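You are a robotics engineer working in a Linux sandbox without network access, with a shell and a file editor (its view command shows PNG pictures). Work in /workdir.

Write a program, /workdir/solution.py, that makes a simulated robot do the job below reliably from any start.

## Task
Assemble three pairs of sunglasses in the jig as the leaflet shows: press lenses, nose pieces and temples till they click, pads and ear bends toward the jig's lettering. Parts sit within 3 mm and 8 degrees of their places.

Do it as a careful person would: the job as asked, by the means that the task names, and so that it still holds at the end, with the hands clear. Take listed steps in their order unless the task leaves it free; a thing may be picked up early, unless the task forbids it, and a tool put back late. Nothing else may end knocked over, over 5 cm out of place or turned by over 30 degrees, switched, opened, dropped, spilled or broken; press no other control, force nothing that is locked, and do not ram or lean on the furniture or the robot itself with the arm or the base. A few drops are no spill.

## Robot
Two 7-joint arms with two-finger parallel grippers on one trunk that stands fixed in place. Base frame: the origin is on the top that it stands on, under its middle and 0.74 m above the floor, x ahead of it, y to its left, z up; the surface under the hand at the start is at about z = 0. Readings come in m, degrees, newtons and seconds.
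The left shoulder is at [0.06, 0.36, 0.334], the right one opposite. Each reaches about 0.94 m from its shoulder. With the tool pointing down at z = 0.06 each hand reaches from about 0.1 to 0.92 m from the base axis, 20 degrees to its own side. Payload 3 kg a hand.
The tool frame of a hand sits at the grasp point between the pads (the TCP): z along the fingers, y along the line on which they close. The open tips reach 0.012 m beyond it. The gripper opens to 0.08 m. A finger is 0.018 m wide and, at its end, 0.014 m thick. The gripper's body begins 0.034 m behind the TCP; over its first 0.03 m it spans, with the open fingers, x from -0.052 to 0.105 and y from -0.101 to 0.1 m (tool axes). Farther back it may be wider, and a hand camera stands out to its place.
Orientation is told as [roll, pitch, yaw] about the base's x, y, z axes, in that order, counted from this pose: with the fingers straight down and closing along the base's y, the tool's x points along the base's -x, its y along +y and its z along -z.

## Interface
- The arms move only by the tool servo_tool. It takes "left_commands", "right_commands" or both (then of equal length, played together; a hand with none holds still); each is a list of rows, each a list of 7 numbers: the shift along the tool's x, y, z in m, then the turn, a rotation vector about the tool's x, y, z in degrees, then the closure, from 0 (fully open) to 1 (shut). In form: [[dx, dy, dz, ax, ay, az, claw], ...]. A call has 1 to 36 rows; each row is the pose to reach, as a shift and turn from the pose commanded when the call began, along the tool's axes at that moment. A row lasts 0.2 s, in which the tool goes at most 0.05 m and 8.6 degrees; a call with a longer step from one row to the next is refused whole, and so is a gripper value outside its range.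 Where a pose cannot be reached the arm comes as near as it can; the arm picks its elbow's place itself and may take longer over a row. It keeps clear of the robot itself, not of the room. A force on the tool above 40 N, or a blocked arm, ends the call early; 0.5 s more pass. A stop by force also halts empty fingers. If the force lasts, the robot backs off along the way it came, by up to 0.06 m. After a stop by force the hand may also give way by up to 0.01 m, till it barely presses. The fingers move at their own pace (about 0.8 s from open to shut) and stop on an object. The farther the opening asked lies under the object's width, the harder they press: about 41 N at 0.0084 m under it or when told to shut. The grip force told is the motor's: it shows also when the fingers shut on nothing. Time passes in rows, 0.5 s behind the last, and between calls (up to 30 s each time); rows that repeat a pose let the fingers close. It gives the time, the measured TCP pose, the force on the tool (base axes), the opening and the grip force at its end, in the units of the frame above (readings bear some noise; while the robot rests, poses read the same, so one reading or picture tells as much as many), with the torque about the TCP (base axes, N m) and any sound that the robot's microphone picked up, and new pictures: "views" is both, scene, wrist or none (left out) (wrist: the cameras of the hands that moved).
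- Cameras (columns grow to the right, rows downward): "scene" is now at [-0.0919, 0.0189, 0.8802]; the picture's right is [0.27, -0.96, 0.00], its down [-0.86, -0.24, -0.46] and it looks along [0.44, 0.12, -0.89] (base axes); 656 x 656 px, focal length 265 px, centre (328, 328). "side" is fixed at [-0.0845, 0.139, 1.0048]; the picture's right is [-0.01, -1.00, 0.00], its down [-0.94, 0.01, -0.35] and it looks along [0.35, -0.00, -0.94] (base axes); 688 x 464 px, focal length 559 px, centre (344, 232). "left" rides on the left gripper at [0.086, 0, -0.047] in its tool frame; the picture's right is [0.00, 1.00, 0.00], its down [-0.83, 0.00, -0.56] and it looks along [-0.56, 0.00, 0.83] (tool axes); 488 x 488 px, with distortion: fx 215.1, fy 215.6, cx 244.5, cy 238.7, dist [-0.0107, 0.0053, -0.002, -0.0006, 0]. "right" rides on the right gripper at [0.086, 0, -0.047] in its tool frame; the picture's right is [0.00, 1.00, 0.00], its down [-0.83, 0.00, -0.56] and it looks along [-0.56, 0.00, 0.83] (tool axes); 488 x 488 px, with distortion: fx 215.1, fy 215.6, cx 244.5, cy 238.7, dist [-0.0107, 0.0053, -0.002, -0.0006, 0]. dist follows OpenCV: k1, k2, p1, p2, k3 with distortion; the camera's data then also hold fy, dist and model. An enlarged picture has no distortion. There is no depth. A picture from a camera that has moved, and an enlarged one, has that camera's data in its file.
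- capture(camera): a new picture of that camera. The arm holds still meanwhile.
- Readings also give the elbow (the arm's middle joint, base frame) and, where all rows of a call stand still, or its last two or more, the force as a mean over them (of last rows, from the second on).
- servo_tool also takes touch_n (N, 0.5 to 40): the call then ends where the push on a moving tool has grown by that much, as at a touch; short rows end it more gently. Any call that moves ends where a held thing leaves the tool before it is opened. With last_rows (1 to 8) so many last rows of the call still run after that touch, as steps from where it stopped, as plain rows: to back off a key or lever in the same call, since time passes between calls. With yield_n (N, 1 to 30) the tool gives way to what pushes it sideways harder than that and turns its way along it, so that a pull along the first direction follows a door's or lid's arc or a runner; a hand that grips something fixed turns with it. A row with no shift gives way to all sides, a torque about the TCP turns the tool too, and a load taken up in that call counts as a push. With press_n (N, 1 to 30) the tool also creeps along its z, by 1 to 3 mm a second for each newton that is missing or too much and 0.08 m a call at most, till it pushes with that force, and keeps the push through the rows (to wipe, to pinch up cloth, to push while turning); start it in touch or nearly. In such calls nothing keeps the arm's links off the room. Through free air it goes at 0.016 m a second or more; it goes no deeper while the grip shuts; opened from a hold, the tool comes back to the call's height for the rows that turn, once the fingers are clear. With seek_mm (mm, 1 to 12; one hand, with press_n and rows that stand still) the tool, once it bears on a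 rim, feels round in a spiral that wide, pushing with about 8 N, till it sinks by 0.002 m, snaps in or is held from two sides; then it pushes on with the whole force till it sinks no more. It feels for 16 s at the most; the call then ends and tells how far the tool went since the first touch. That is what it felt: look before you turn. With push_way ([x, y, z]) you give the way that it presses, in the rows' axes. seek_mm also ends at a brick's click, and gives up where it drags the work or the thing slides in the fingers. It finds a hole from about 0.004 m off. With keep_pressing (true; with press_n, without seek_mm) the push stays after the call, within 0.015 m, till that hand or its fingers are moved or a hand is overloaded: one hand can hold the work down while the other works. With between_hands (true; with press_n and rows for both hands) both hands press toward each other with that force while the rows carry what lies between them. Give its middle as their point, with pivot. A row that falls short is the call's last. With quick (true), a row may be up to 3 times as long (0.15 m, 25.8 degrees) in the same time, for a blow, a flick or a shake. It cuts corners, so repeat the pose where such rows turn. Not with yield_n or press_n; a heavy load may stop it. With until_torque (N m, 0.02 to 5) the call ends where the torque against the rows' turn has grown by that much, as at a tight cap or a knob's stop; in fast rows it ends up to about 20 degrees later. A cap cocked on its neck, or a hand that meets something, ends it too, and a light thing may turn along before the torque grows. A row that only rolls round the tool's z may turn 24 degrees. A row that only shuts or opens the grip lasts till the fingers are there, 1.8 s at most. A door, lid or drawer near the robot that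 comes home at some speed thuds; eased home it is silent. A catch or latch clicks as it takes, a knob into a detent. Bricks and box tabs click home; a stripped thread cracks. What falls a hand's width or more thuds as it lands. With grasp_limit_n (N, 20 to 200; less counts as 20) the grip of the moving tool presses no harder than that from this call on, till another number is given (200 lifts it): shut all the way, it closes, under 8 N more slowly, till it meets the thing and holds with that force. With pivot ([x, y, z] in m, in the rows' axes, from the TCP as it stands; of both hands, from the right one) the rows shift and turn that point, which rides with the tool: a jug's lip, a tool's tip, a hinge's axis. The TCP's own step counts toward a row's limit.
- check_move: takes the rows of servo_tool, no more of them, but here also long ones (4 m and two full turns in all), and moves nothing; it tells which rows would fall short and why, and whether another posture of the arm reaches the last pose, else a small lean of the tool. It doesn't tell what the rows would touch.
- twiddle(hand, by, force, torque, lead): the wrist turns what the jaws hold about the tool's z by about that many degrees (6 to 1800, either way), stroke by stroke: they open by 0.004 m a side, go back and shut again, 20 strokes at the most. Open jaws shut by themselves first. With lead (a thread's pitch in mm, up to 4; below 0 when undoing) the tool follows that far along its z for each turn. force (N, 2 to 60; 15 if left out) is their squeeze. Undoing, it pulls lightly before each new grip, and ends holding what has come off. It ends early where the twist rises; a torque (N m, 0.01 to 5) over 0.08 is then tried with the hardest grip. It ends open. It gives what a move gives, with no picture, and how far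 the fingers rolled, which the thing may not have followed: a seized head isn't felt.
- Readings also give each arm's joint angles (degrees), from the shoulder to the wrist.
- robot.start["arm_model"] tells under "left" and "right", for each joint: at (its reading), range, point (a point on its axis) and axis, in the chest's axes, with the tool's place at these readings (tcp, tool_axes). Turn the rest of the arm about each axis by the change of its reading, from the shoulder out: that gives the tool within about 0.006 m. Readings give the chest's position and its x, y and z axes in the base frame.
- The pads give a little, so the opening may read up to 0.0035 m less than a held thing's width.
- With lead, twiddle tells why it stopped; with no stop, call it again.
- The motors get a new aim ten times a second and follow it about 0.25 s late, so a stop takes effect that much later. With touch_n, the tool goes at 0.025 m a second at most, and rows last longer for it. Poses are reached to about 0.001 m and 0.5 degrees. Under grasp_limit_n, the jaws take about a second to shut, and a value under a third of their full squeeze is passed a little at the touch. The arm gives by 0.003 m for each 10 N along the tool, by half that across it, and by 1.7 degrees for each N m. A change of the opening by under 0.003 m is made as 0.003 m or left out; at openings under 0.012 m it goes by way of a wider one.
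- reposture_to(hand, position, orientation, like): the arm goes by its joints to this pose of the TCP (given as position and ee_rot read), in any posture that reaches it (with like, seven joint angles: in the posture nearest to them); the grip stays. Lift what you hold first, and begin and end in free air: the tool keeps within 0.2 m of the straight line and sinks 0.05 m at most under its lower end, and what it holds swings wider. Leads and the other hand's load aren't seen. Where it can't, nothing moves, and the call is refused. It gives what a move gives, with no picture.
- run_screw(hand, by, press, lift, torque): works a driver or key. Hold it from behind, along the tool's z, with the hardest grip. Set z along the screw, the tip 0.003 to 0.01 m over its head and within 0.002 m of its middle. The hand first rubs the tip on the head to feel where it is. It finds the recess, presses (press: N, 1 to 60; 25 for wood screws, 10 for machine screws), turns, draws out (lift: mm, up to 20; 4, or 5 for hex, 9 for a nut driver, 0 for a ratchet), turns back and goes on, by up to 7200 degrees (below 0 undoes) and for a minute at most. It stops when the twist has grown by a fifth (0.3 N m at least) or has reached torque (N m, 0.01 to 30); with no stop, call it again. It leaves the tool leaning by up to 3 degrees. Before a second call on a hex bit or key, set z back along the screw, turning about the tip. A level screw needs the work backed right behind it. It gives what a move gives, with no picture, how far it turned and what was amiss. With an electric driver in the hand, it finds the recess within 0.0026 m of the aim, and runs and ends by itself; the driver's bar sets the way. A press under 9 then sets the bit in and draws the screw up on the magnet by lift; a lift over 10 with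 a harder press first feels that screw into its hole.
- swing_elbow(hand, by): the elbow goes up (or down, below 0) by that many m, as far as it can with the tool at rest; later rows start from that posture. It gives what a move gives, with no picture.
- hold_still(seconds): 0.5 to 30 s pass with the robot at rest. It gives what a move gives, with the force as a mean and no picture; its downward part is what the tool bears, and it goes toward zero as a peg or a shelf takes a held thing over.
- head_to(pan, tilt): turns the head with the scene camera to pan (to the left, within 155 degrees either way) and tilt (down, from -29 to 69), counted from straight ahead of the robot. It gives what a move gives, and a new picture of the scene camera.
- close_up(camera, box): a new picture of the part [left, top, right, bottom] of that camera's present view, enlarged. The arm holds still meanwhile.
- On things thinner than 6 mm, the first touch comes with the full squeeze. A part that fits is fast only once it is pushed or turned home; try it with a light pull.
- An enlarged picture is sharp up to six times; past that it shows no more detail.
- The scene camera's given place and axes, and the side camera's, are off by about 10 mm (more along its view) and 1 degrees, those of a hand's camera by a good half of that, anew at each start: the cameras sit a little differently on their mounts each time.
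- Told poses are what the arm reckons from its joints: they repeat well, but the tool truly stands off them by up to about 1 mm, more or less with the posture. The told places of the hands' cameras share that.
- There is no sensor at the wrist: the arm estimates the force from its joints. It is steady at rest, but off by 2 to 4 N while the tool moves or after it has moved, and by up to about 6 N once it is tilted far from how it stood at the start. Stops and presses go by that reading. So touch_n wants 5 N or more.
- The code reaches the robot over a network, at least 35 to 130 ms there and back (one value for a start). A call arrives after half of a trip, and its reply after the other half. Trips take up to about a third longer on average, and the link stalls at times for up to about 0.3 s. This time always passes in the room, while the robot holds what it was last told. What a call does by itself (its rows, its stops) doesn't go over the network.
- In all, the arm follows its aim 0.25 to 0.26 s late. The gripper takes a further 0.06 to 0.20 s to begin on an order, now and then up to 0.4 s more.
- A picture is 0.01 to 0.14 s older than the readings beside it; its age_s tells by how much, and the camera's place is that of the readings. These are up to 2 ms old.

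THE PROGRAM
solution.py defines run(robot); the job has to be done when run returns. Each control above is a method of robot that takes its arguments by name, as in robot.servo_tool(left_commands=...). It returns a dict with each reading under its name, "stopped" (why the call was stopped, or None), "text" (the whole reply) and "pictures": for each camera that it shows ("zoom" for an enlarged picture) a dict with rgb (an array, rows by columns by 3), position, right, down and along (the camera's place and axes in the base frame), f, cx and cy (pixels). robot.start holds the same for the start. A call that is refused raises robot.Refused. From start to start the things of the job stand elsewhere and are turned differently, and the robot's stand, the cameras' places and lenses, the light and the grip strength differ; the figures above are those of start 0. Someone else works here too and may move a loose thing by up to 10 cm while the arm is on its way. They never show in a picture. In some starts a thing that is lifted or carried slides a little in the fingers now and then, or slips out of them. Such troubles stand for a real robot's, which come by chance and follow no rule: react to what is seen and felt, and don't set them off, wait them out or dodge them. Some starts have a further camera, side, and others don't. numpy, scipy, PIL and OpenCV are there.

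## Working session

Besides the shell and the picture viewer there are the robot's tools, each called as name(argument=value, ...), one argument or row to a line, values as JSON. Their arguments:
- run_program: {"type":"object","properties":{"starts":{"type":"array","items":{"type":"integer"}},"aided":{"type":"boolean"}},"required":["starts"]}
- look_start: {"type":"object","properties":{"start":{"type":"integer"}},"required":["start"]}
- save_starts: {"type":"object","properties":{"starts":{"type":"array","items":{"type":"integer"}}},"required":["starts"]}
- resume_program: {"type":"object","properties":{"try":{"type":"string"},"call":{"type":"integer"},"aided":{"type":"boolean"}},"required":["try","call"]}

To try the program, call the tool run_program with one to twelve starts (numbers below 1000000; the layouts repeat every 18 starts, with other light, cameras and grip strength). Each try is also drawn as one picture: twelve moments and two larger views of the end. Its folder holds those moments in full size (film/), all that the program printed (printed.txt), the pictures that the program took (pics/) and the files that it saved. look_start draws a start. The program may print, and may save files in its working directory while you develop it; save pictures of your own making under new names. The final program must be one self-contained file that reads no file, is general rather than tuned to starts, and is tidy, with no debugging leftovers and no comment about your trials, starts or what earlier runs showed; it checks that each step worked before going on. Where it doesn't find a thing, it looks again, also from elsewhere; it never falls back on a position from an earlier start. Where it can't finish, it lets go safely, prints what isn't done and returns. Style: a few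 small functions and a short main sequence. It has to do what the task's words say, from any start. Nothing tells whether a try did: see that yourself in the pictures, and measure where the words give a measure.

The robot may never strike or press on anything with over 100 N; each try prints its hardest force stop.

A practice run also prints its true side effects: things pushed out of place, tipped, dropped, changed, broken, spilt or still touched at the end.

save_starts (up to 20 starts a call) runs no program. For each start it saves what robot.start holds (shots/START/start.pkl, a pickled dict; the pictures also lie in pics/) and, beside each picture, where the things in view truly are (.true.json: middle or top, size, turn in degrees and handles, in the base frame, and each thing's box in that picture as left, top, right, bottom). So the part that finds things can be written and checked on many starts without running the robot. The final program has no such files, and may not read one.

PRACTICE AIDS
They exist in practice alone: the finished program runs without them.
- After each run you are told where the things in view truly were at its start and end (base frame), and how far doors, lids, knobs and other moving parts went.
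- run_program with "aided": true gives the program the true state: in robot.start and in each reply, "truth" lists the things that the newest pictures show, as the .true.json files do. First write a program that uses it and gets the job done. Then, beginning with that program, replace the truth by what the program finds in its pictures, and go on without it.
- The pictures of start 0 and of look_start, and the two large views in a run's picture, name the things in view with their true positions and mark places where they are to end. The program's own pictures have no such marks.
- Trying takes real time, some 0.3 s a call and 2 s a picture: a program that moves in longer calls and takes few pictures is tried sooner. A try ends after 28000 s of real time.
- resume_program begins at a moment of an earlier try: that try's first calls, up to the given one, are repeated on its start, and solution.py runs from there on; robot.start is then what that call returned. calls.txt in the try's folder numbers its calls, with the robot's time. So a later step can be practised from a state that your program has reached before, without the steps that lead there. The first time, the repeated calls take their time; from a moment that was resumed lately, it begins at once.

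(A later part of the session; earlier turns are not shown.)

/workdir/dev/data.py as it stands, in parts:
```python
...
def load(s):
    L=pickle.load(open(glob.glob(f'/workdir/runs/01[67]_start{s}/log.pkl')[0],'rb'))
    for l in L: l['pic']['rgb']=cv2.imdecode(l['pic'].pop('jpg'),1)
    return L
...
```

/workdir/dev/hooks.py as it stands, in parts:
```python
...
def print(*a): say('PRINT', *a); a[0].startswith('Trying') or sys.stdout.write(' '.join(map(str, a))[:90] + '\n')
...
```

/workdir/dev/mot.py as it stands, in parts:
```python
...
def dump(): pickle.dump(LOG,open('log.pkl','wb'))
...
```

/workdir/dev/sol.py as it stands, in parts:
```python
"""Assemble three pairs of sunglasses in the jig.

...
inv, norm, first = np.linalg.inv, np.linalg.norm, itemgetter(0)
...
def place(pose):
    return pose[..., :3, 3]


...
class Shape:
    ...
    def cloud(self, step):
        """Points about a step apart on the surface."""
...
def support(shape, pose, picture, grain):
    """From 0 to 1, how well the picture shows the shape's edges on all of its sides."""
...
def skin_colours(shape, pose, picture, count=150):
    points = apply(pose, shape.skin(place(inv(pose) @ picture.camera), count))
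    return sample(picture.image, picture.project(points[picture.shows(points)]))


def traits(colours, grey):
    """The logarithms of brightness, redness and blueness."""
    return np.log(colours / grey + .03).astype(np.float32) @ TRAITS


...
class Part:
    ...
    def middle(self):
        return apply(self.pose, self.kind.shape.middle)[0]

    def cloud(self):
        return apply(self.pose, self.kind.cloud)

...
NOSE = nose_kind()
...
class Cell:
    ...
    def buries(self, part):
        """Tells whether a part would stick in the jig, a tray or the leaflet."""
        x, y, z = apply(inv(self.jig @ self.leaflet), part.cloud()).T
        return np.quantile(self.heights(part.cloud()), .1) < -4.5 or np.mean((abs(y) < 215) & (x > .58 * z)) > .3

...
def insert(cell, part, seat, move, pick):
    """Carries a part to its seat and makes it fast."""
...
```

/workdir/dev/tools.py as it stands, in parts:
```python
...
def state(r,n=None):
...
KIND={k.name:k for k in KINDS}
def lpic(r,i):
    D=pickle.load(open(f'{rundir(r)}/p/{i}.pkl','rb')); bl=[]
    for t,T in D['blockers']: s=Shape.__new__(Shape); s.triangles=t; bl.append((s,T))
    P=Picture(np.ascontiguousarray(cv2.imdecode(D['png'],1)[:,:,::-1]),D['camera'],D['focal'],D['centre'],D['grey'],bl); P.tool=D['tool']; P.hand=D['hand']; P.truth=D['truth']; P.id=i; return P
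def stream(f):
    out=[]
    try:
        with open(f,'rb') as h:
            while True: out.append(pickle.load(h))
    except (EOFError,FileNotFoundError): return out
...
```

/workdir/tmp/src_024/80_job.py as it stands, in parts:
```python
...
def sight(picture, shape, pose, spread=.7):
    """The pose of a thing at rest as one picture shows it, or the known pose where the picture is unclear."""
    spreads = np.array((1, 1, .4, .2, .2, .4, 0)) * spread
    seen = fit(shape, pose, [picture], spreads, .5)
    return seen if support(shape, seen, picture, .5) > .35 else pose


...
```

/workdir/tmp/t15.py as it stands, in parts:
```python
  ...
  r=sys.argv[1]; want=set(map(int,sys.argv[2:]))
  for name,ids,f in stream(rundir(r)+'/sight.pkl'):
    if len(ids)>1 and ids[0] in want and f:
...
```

View /workdir/tmp/a.png

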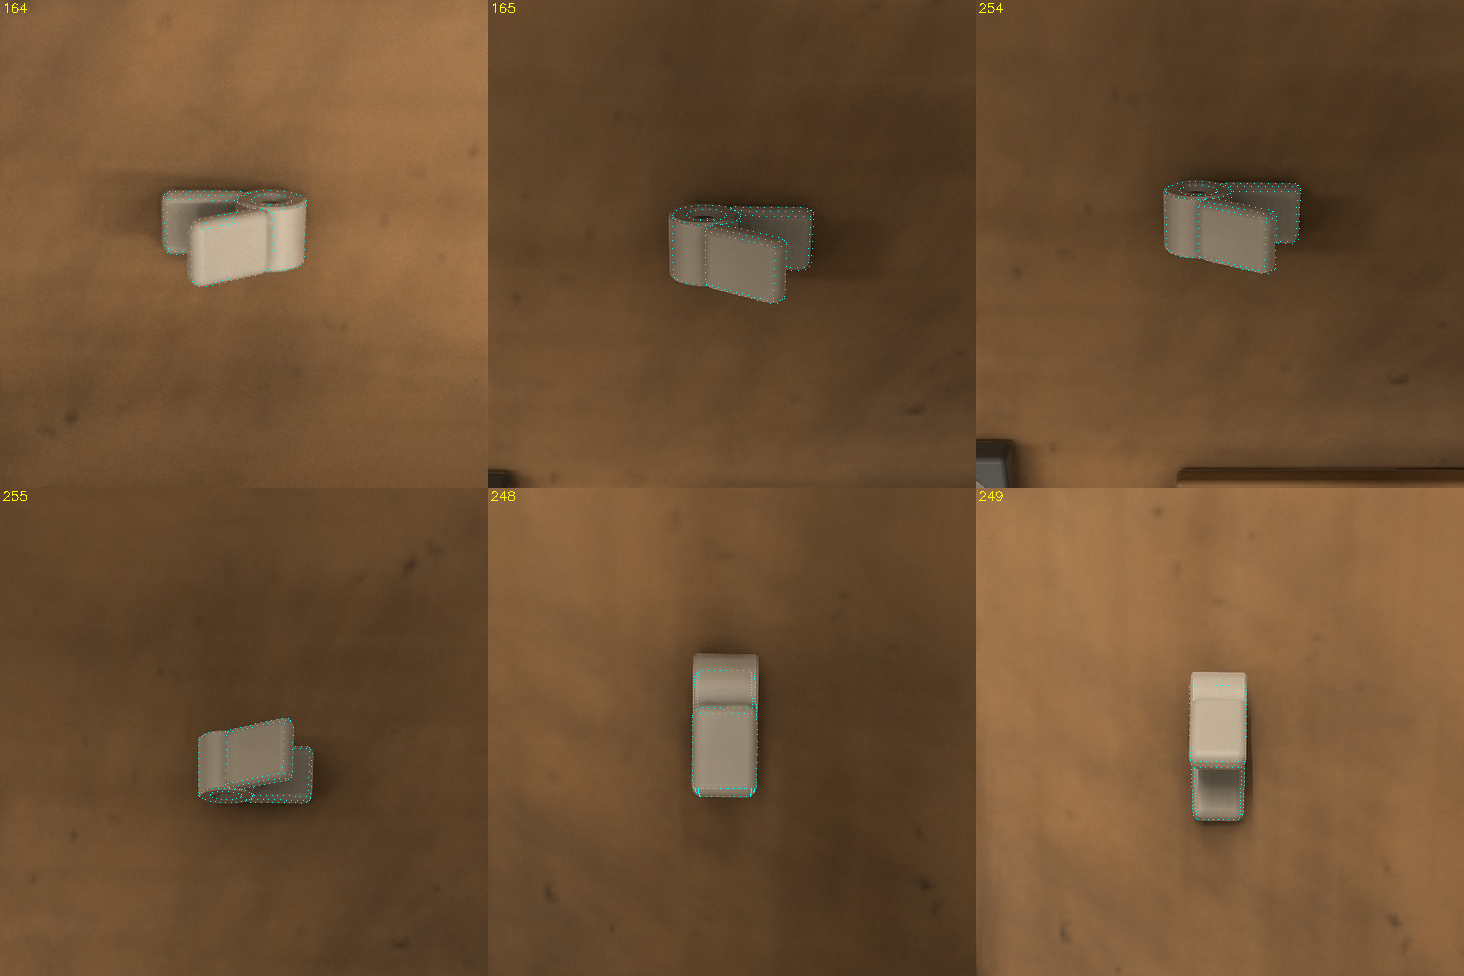

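```bash
cd /workdir && cat > tmp/t16.py <<'EOF'
import sys; sys.path.insert(0,'/workdir/tmp')
from why import *
out=[]
for d in sorted(glob.glob('runs/03[3-7]_*')):
    r=d.split('/')[1]
    try: c=state(r)
    except Exception: continue
    for name,ids,f in stream(d+'/sight.pkl'):
        if len(ids)>1 and f and f[0][0]>.05:
            k=KIND[name]; T=f[0][1]; pics=[lpic(r,i) for i in ids[:2]]; p=Part(k,T,0)
            key=name.replace(' front',' sunglass').replace(' temple',' click')
            ds=[norm(np.array(t['centre'])*1e3-p.middle()) for t in pics[1].truth or [] if key in t['name']]
            out.append(dict(r=r,ids=ids[:2],name=name,m=f[0][0],rel=inv(c.jig)@T,d=min(ds,default=999),buried=c.buries(p),gap=c.heights(p.cloud()).min(),
               sup=[support(k.shape,T,P,max(k.grain,.35)) for P in pics],tr=[traits(skin_colours(k.shape,T,P),P.grey) for P in pics]))
pickle.dump(out,open('tmp/S2.pkl','wb')); print(len(out))
EOF
timeout 570 python tmp/t16.py; cat > tmp/t17.py <<'EOF'
import sys; sys.path.insert(0,'/workdir/tmp')
from why import *
S=[s for s in pickle.load(open('tmp/S2.pkl','rb')) if s['name']=='nose piece' and not s['buried']]
def mer(s,tint): return np.sqrt(np.prod([u*(np.exp(-(((t-tint[0])/tint[1])**2).sum(-1)/2).sum()/max(len(t),10))**.5 for u,t in zip(s['sup'],s['tr'])]))
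def fixture(s):
    x,y,z=place(s['rel']); return (abs(x)<110 and 50<abs(y)<90) or x>150 and abs(y)>190 and abs(y)<240 or z<0 
pos=[s for s in S if s['d']<7]; rest=[s for s in S if s['d']>=7]
print(len(pos),len(rest))
for tint in [NOSE.tint,((.15,.03,-.02),(.45,.08,.08)),((.1,.03,-.02),(.5,.06,.06)),((.1,.03,-.02),(.5,.045,.045)),((.1,.03,-.02),(.7,.045,.045))]:
    print(tint); print('  pos',np.sort([mer(s,tint) for s in pos])[:22].round(2))
    print('  fix',np.sort([mer(s,tint) for s in rest if fixture(s)])[::-1][:22].round(2))
for s in sorted(rest,key=lambda s:-s['m']):
    if .15<s['m']<.3: print(s['r'][:11],s['ids'],'%.2f'%s['m'],place(s['rel']).round(),'gap %.0f'%s['gap'],np.round(s['sup'],2),np.median(np.vstack(s['tr']),0).round(2))
EOF
python tmp/t17.py | head -70
```

```text
1789
350 261
((0.25, 0.02, -0.01), (0.35, 0.08, 0.08))
  pos [0.19 0.2  0.21 0.21 0.21 0.21 0.23 0.23 0.23 0.23 0.23 0.24 0.24 0.25 0.25 0.25 0.25 0.26 0.26 0.26 0.26 0.26]
  fix [0.49 0.48 0.48 0.47 0.46 0.46 0.46 0.45 0.39 0.33 0.32 0.25 0.21 0.21 0.2  0.2  0.19 0.19 0.19 0.19 0.18 0.18]
((0.15, 0.03, -0.02), (0.45, 0.08, 0.08))
  pos [0.23 0.24 0.26 0.26 0.27 0.27 0.27 0.28 0.28 0.28 0.28 0.28 0.29 0.29 0.29 0.29 0.29 0.29 0.3  0.3  0.3  0.3 ]
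  fix [0.55 0.52 0.51 0.51 0.5  0.49 0.48 0.48 0.42 0.38 0.34 0.27 0.27 0.25 0.23 0.23 0.22 0.22 0.22 0.22 0.21 0.21]
((0.1, 0.03, -0.02), (0.5, 0.06, 0.06))
  pos [0.24 0.24 0.24 0.26 0.26 0.26 0.28 0.28 0.29 0.29 0.29 0.29 0.29 0.3  0.3  0.3  0.3  0.3  0.3  0.3  0.3  0.31]
  fix [0.56 0.53 0.52 0.51 0.5  0.5  0.49 0.48 0.43 0.39 0.33 0.28 0.27 0.24 0.24 0.23 0.22 0.21 0.21 0.21 0.21 0.2 ]
((0.1, 0.03, -0.02), (0.5, 0.045, 0.045))
  pos [0.21 0.23 0.23 0.25 0.25 0.25 0.26 0.27 0.27 0.27 0.28 0.28 0.28 0.28 0.28 0.28 0.28 0.29 0.29 0.29 0.29 0.29]
  fix [0.55 0.52 0.5  0.49 0.49 0.49 0.48 0.47 0.41 0.38 0.31 0.27 0.25 0.22 0.21 0.21 0.2  0.19 0.19 0.19 0.19 0.18]
((0.1, 0.03, -0.02), (0.7, 0.045, 0.045))
  pos [0.22 0.23 0.25 0.26 0.26 0.26 0.26 0.27 0.28 0.28 0.29 0.29 0.29 0.29 0.29 0.29 0.29 0.29 0.3  0.3  0.3  0.3 ]
  fix [0.56 0.55 0.53 0.51 0.51 0.5  0.5  0.49 0.43 0.41 0.32 0.3  0.27 0.24 0.22 0.22 0.22 0.21 0.2  0.2  0.19 0.19]
033_start41 [133, 134] 0.30 [237. 338.   5.] gap 0 [0.53 0.6 ] [-0.43  0.05 -0.06]
036_start42 [272, 273] 0.30 [-19.   4.  16.] gap -0 [0.58 0.37] [-0.16  0.03 -0.02]
037_start59 [170, 171] 0.29 [ 127. -125.    5.] gap 0 [0.35 0.61] [-0.21  0.03 -0.03]
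036_start54 [134, 135] 0.27 [-169.   20.    7.] gap 1 [0.41 0.5 ] [-0.25  0.03 -0.02]
037_start39 [320, 321] 0.27 [ 137. -116.   15.] gap -0 [0.65 0.23] [-0.12  0.03 -0.03]
037_start39 [380, 381] 0.25 [-208.  190.    5.] gap 0 [0.61 0.62] [-0.35  0.04 -0.05]
036_start42 [78, 79] 0.25 [-17. -17.  16.] gap -2 [0.25 0.42] [ 0.09  0.03 -0.02]
036_start42 [379, 380] 0.24 [-11. -66.  24.] gap -5 [0.28 0.32] [0.08 0.   0.02]
037_start39 [377, 378] 0.23 [-208.  190.    5.] gap 1 [0.62 0.62] [-0.43  0.04 -0.05]
037_start39 [186, 187] 0.23 [ 129. -109.    7.] gap -1 [0.45 0.34] [-0.16  0.03 -0.03]
035_start36 [38, 39] 0.22 [-70. -69.  18.] gap -10 [0.38 0.37] [-0.28 -0.01  0.  ]
033_start42 [287, 288] 0.20 [-11. -66.  24.] gap -4 [0.27 0.28] [-0.04  0.01  0.01]
036_start54 [104, 105] 0.20 [-159.  -59.    5.] gap -0 [0.22 0.58] [-0.3   0.04 -0.04]
037_start71 [187, 188] 0.19 [-69. -68.  42.] gap 12 [0.53 0.33] [-0.07  0.06 -0.15]
036_start42 [397, 398] 0.19 [-10. -66.  24.] gap -5 [0.25 0.29] [-0.05  0.01  0.02]
033_start42 [32, 33] 0.19 [-63. -69.  29.] gap -1 [0.43 0.36] [-0.36  0.01 -0.  ]
036_start42 [381, 382] 0.19 [-10. -66.  24.] gap -5 [0.22 0.23] [0.05 0.01 0.02]
033_start47 [330, 331] 0.18 [-111.  -21.   52.] gap 26 [0.33 0.35] [-0.18 -0.01  0.04]
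033_start40 [34, 35] 0.18 [-70. -70.  14.] gap -9 [0.32 0.31] [-0.23 -0.01 -0.01]
037_start71 [278, 279] 0.17 [-82. -67.  24.] gap -5 [0.19 0.34] [-0.05  0.   -0.01]
033_start47 [301, 302] 0.17 [ 61. -67.  22.] gap -7 [0.2  0.34] [-0.1   0.    0.01]
036_start48 [38, 39] 0.17 [ 11. -68.  33.] gap 2 [0.4  0.26] [-0.28 -0.01 -0.01]
037_start39 [111, 112] 0.17 [-10. -60.  15.] gap -5 [0.22 0.27] [-0.05  0.01  0.  ]
033_start42 [30, 31] 0.16 [-66. -70.  21.] gap -4 [0.3  0.27] [-0.2  0.   0. ]
036_start44 [37, 38] 0.16 [-65. -69.  25.] gap 0 [0.24 0.31] [-0.21 -0.01  0.01]
037_start36 [80, 81] 0.16 [-6.  2. 26.] gap -3 [0.19 0.24] [-0.1   0.01  0.  ]
033_start47 [250, 251] 0.16 [ 61. -68.  20.] gap -8 [0.16 0.33] [-0.09  0.    0.01]
037_start36 [89, 90] 0.16 [-75. -67.  33.] gap 9 [0.42 0.34] [-0.08  0.06 -0.13]
036_start42 [80, 81] 0.16 [-10. -60.  16.] gap -7 [0.33 0.15] [-0.    0.01  0.02]
033_start47 [326, 327] 0.16 [-11. -66.  22.] gap -7 [0.24 0.28] [-0.18  0.01  0.01]
036_start40 [45, 46] 0.15 [-66. -70.  23.] gap -2 [0.25 0.27] [-0.2  -0.01 -0.  ]
037_start36 [234, 235] 0.15 [-10. -65.  25.] gap -4 [0.26 0.2 ] [-0.11  0.01  0.02]
```

```bash
cd /workdir && wc -l src/*.py && cat build.sh && cat tmp/modes.txt && ls runs | tail -15
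```

```text
   86 src/10_geometry.py
  167 src/20_shapes.py
  243 src/30_vision.py
  187 src/40_parts.py
  232 src/50_arm.py
  166 src/60_plan.py
  228 src/70_cell.py
  551 src/80_job.py
 1860 total
#!/bin/bash
# build.sh [dev]: joins src/*.py into sol.py (for offline tests) and, with an argument, into solution.py
cd /workdir; cat src/*.py > dev/sol.py
[ "$1" = final ] && cp dev/sol.py solution.py
[ "$1" = dev ] && cat dev/sol.py dev/hooks.py > solution.py
exit 0
37 dropT
40 tossL
42 dropN
36 dropN
38 dropL
39 tossN
036_start51
036_start53
036_start54
037_start36
037_start37
037_start38
037_start39
037_start40
037_start42
037_start59
037_start65
037_start67
037_start70
037_start71
037_start73
```

```bash
cd /workdir && cat src/10_geometry.py src/20_shapes.py
```

```text
"""Assemble three pairs of sunglasses in the jig.

Lengths are in mm, angles in degrees, and poses are 4x4 matrices in the base frame.
"""
from collections import Counter, namedtuple
from contextlib import suppress
from dataclasses import dataclass
from functools import cache
from itertools import islice, product
from operator import itemgetter

import cv2
import numpy as np
from scipy import fft
from scipy.optimize import least_squares
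from scipy.spatial import ConvexHull, KDTree
from scipy.spatial.transform import Rotation

inv, norm, first = np.linalg.inv, np.linalg.norm, itemgetter(0)
rng = np.random.default_rng(0)


# ---------------------------------------------------------------- poses

def frame(place=(0, 0, 0), axes=np.eye(3)):
    pose = np.zeros(np.shape(place)[:-1] + (4, 4))
    pose[..., :3, :3], pose[..., :3, 3], pose[..., 3, 3] = axes, place, 1
    return pose


def shift(x=0, y=0, z=0):
    return frame((x, y, z))


def turn(axes, *angles):
    return frame(axes=Rotation.from_euler(axes, np.squeeze(angles), degrees=True).as_matrix())


def turns(axis, angles):
    return np.array([turn(axis, angle) for angle in angles])


def twist(pose):
    """A pose as six numbers: its shift and its rotation vector."""
    angles = Rotation.from_matrix(pose[..., :3, :3]).as_rotvec(degrees=True)
    return np.concatenate([pose[..., :3, 3], angles], -1)


def untwist(six):
    six = np.array(six, float)
    return frame(six[..., :3], Rotation.from_rotvec(six[..., 3:], degrees=True).as_matrix())


def apply(pose, points):
    return np.atleast_2d(points) @ np.swapaxes(pose[..., :3, :3], -1, -2) + pose[..., None, :3, 3]


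def unit(vectors):
    return vectors / (norm(vectors, axis=-1, keepdims=True) + 1e-12)


def place(pose):
    return pose[..., :3, 3]


def angle(a, b):
    return np.degrees(np.arccos(np.clip(unit(a) @ unit(b), -1, 1)))


def lowest(poses, points):
    return (poses[..., 2, :3] @ points.T).min(-1) + poses[..., 2, 3]


def level(pose, height):
    """A pose with its tilt taken out, at a height."""
    return shift(*place(pose)[:2], height) @ turn('z', np.degrees(np.arctan2(pose[1, 0], pose[0, 0])))


def roll_pitch_yaw(pose):
    (ahead, _, _), (_, cosine, sine), (drop, _, _) = (inv(level(pose, 0)) @ pose)[:3, :3]
    return np.degrees(np.arctan2((-sine, -drop, pose[1, 0]), (cosine, ahead, pose[0, 0])))


UP, DOWN = np.array([0, 0, 1]), turn('y', 180)


# ---------------------------------------------------------------- shapes

def rectangle(x, y, z, half_x, half_y):
    return np.array([(x + i * half_x, y + j * half_y, z) for i, j in ((-1, -1), (1, -1), (1, 1), (-1, 1))])


def oval(x, y, z, half_x, half_y, power=2, offset=0, count=40):
    """A superellipse, moved outward by an offset."""
    angles = np.arange(count) * 2 * np.pi / count
    ray = np.c_[np.cos(angles), np.sin(angles)]
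    rim = ray / norm(ray, power, axis=1)[:, None] * (half_x, half_y)
    outward = unit(np.sign(ray) * np.abs(ray) ** (power - 1) / (half_x, half_y))
    return np.c_[rim + offset * outward + (x, y), np.full(count, z)]


def solid(rings):
    """Closes a stack of rings at both ends. A list of rings that ends as it began is closed already."""
    rings = np.array(rings, float)
    caps = np.broadcast_to(rings.mean(1, keepdims=True), rings.shape)
    return np.concatenate([caps[:1], rings, caps[-1:]])


def box(x0, x1, y0, y1, z0, z1):
    return solid([rectangle((x0 + x1) / 2, (y0 + y1) / 2, z, abs(x1 - x0) / 2, abs(y1 - y0) / 2) for z in (z0, z1)])


def lathe(x, y, profile, count=20):
    return [oval(x, y, z, radius, radius, count=count) for radius, z in profile]


class Shape:
    """The surface of a rigid thing, made of stacks of rings."""

    def __init__(self, *stacks):
        quads, edges = [], []
        for stack in map(np.array, stacks):
            a, d = stack[:-1], stack[1:]
            b, c = np.roll(a, -1, 1), np.roll(d, -1, 1)
            normal = unit(np.cross(c - a, d - b))
            quads.append(np.stack([a, b, c, d, normal], 2).reshape(-1, 5, 3))
            for end, axis in ((b, 0), (d, 1)):
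                edges.append(np.stack([a, end, normal, np.roll(normal, 1, axis)], 2).reshape(-1, 4, 3))
        self.quads, self.edges = np.vstack(quads), np.vstack(edges)
        triangles = np.vstack([self.quads[:, [0, 1, 2]], self.quads[:, [0, 2, 3]]])
        areas = norm(np.cross(triangles[:, 1] - triangles[:, 0], triangles[:, 2] - triangles[:, 0]), axis=1) / 2
        self.triangles = triangles[areas > 1e-6]
        corners = self.quads[:, 0]
        self.middle = (corners.min(0) + corners.max(0)) / 2
        self.radius = norm(corners - self.middle, axis=1).max()

    def cloud(self, step):
        """Points about a step apart on the surface."""
        points = []
        for a, b, c, d, _ in self.quads:
            u = np.linspace(0, 1, int(max(norm(b - a), norm(c - d)) / step) + 2)[:, None, None]
            v = np.linspace(0, 1, int(max(norm(d - a), norm(c - b)) / step) + 2)[:, None]
            points.append(((a + (b - a) * u) * (1 - v) + (d + (c - d) * u) * v).reshape(-1, 3))
        points = np.vstack(points)
        return points[np.unique(np.round(points / step), axis=0, return_index=True)[1]]

    def hides(self, points, eye):
        """Tells which points lie behind this shape as seen from the eye."""
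        rays = self.triangles - eye
        rays = rays[np.linalg.det(rays) < -1e-6]
        sight = points - eye
        weights = inv(rays.transpose(0, 2, 1)).astype(np.float32) @ sight.T.astype(np.float32)
        return ((weights.min(1) > -1e-6) & (weights.sum(1) > 1 + 0.2 / norm(sight, axis=1))).any(0)

    def outline(self, eye, count):
        """Points on the creases and contours that the eye sees, and the edges' directions there."""
        start, end, left, right = self.edges.transpose(1, 0, 2)
        facing = [((eye - start) * normal).sum(1) > 0 for normal in (left, right)]
        seen = (facing[0] != facing[1]) | (facing[0] & ((left * right).sum(1) < 0.8))
        start, along = start[seen], (end - start)[seen]
        lengths = np.r_[0, np.cumsum(norm(along, axis=1))]
        marks = (np.arange(count) + 0.5) / count * lengths[-1]
        k = np.searchsorted(lengths, marks) - 1
        points = start[k] + unit(along[k]) * (marks - lengths[k])[:, None]
        seen = ~self.hides(points, eye)
        return points[seen], unit(along[k])[seen]

    def skin(self, eye, count):
        """Points on the faces that the eye sees, evenly spread over its view."""
        views = np.maximum(-np.linalg.det(self.triangles - eye), 0)
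        k = np.searchsorted(np.cumsum(views), (np.arange(count) + 0.5) / count * views.sum())
        points = (self.triangles[k] * rng.dirichlet((2, 2, 2), count)[:, :, None]).sum(1)
        return points[~self.hides(points, eye)]


def front_shape(lens):
    """Face down on z = 0, brow toward +x."""
    rim = [(3.2, 0), (4, 1.1), (4, 5.5), (3.3, 6.4), (1.5, 6.4), (.3, 4.7), (.3, 2.6), (-1.3, 2.6), (-1.3, 0), (3.2, 0)]
    socket = [(0, 6.5, 5), (12.4, 6.5, 5), (12.4, 4.55, 3.05), (10.9, 3.15, 1.65), (3, 3.15, 1.65)]
    return Shape(*[[oval(0, y, z, *lens, offset) for offset, z in rim] for y in (-33, 33)],
                 *[solid([rectangle(8, y, *level) for level in socket]) for y in (-66.5, 66.5)],
                 box(4, 12, -12, 12, 1.5, 5.4), solid(lathe(8, 0, [(1.8, 4), (1.8, 9.8), (.9, 10.8)], 12)))


def lens_shape(lens):
    """The lower side of its edge on z = 0, bulging downward."""
    half_x, half_y, power = lens
    levels = [(.01, -1.9), (.6, -1.25), (1, 0), (1, 2), (.6, .75), (.01, .1)]
    return Shape([oval(0, 0, z, half_x * size, half_y * size, power) for size, z in levels])


def nose_shape():
    """The middle of its hub at the origin, pads toward -x."""
    hub = lathe(0, 0, [(5.5, -4.8), (5.5, 4.8), (3.2, 4.8), (2, 3.6), (2, -3.6), (3.2, -4.8), (5.5, -4.8)])
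    pad = [(-4.8, .6), (-4.2, 0), (4.2, 0), (4.8, .6)]
    return Shape(hub, *[apply(turn('z', -17.6 * side),
                              solid([oval(-10.2, 3.6 * side, z, 7.1 - cut, 1.72 - cut, 8, 0, 16) for z, cut in pad]))
                        for side in (-1, 1)])


def temple_shape():
    """Upright, its shoulder at the origin, the ear bend toward -x."""
    shaft = [(0, 0, 4.8), (0, 24, 4.8), (0, 60, 3.45), (0, 88, 3), (-4, 101, 3.4), (-12.5, 116, 4.6),
             (-25, 133, 5.4), (-30, 138.2, 2.6)]
    return Shape(solid([rectangle(x, 0, z, half, 2) for x, z, half in shaft]), box(-5.2, 5.2, -2.3, 2.3, 3.2, 6.4),
                 solid([rectangle(0, 0, z, 3 - cut, 1.5 - cut) for z, cut in ((-6.6, .8), (-5.6, 0), (0, 0))]))


def finger_solids(opening):
    """Both fingers in the tool frame: pad, backing and shank."""
    tip = [(-5.5, 8.8), (8.7, 8.8), (10.6, 7.9), (12, 5.5)]
    sections = [[(z, half, inner, outer) for z, half in tip] for inner, outer in ((0, 9.5), (9.5, 14.5))]
    sections.append([(-37, 10.5, 17.8, 27), (-24, 10, 17.8, 26.7), (-5.5, 8.8, 8.4, 15.7)])
    return [solid([rectangle(0, side * (opening + inner + outer) / 2, z, half, (outer - inner) / 2)
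                   for z, half, inner, outer in section]) for section in sections for side in (-1, 1)]


def jig_solids():
    """The jig's plate with its three nests, its lettering toward -x."""
    solids = [box(-117.4, 117.4, -97.4, 97.4, 0, 8)]
    for row in ROWS.values():
        solids.append(box(row - 16, row + 18, -76, 76, 8, 13))
        for side in (-1, 1):
            end = shift(row + 8) @ turn('z', 90 - 90 * side)
            walls = [[rectangle(0, 77 - half, z, 12, half) for z, half in ((8, 2.6), (17.4, 2.6), (20.4, 1.35))]]
            walls += [[rectangle(x * (12 - half), 68.2, z, half, 3.8) for z, half in ((8, 2.6), (17.4, 2.6), (20.4, 1.3))]
                      for x in (-1, 1)]
            solids += [apply(end, solid(rings)) for rings in walls + [lathe(0, 88, [(6, 8), (6, 8.5)])]]
    return solids


def tray_solids():
    """The trays and the temple rack beside the jig."""
    solids = [box(-111.5, 111.5, 130, 269, 0, 6), box(-111.5, 111.5, -323, -128, 0, 6), box(-123, 123, 313, 356, 0, 6)]
    for row in ROWS.values():
        solids += [box(row - 11, row + 11, 134, 266, 6, 18), box(row - 13, row + 13, -306, -282, 6, 12)]
        solids += [solid(lathe(row, y, [(11, 6), (11, 22)])) for y in (-160, -232)]
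    return solids


ROWS = {'cream': -72, 'red': 0, 'black': 72}
LENSES = {'cream': (17, 24, 2), 'red': (22.5, 22.5, 2), 'black': (19, 24, 3.9)}
RACK = [shift(x, 335, 12.5) @ turn('z', -90) @ turn('y', -3) for x in range(-100, 101, 40)]
JIG = Shape(*jig_solids())
NESTS = Shape(*[box(row - 10, row + 12, -55, 55, 12.9, 13) for row in ROWS.values()])
HOLDERS = Shape(*[box(x - 7, x + 7, 325, 345, 6, 32) for x in place(np.array(RACK))[:, 0]])
STATION = Shape(*jig_solids(), *tray_solids())
SHEET = Shape(solid([rectangle(0, 0, 0, 1, 215), rectangle(152, 0, 264, 1, 215)]))
LEAFLET = Shape(solid([rectangle(86, 0, 0, 87, 220), rectangle(163, 0, 268, 10, 220)]))
SURROUNDINGS = Shape(box(-140, 130, -700, -445, 0, 8), box(-115, 115, -700, -465, 0, 170),
                     box(130, 370, -900, -500, 0, 275), box(365, 366, -900, 610, 0, 1000),
                     box(-700, 365, 595, 596, 0, 1000))
```

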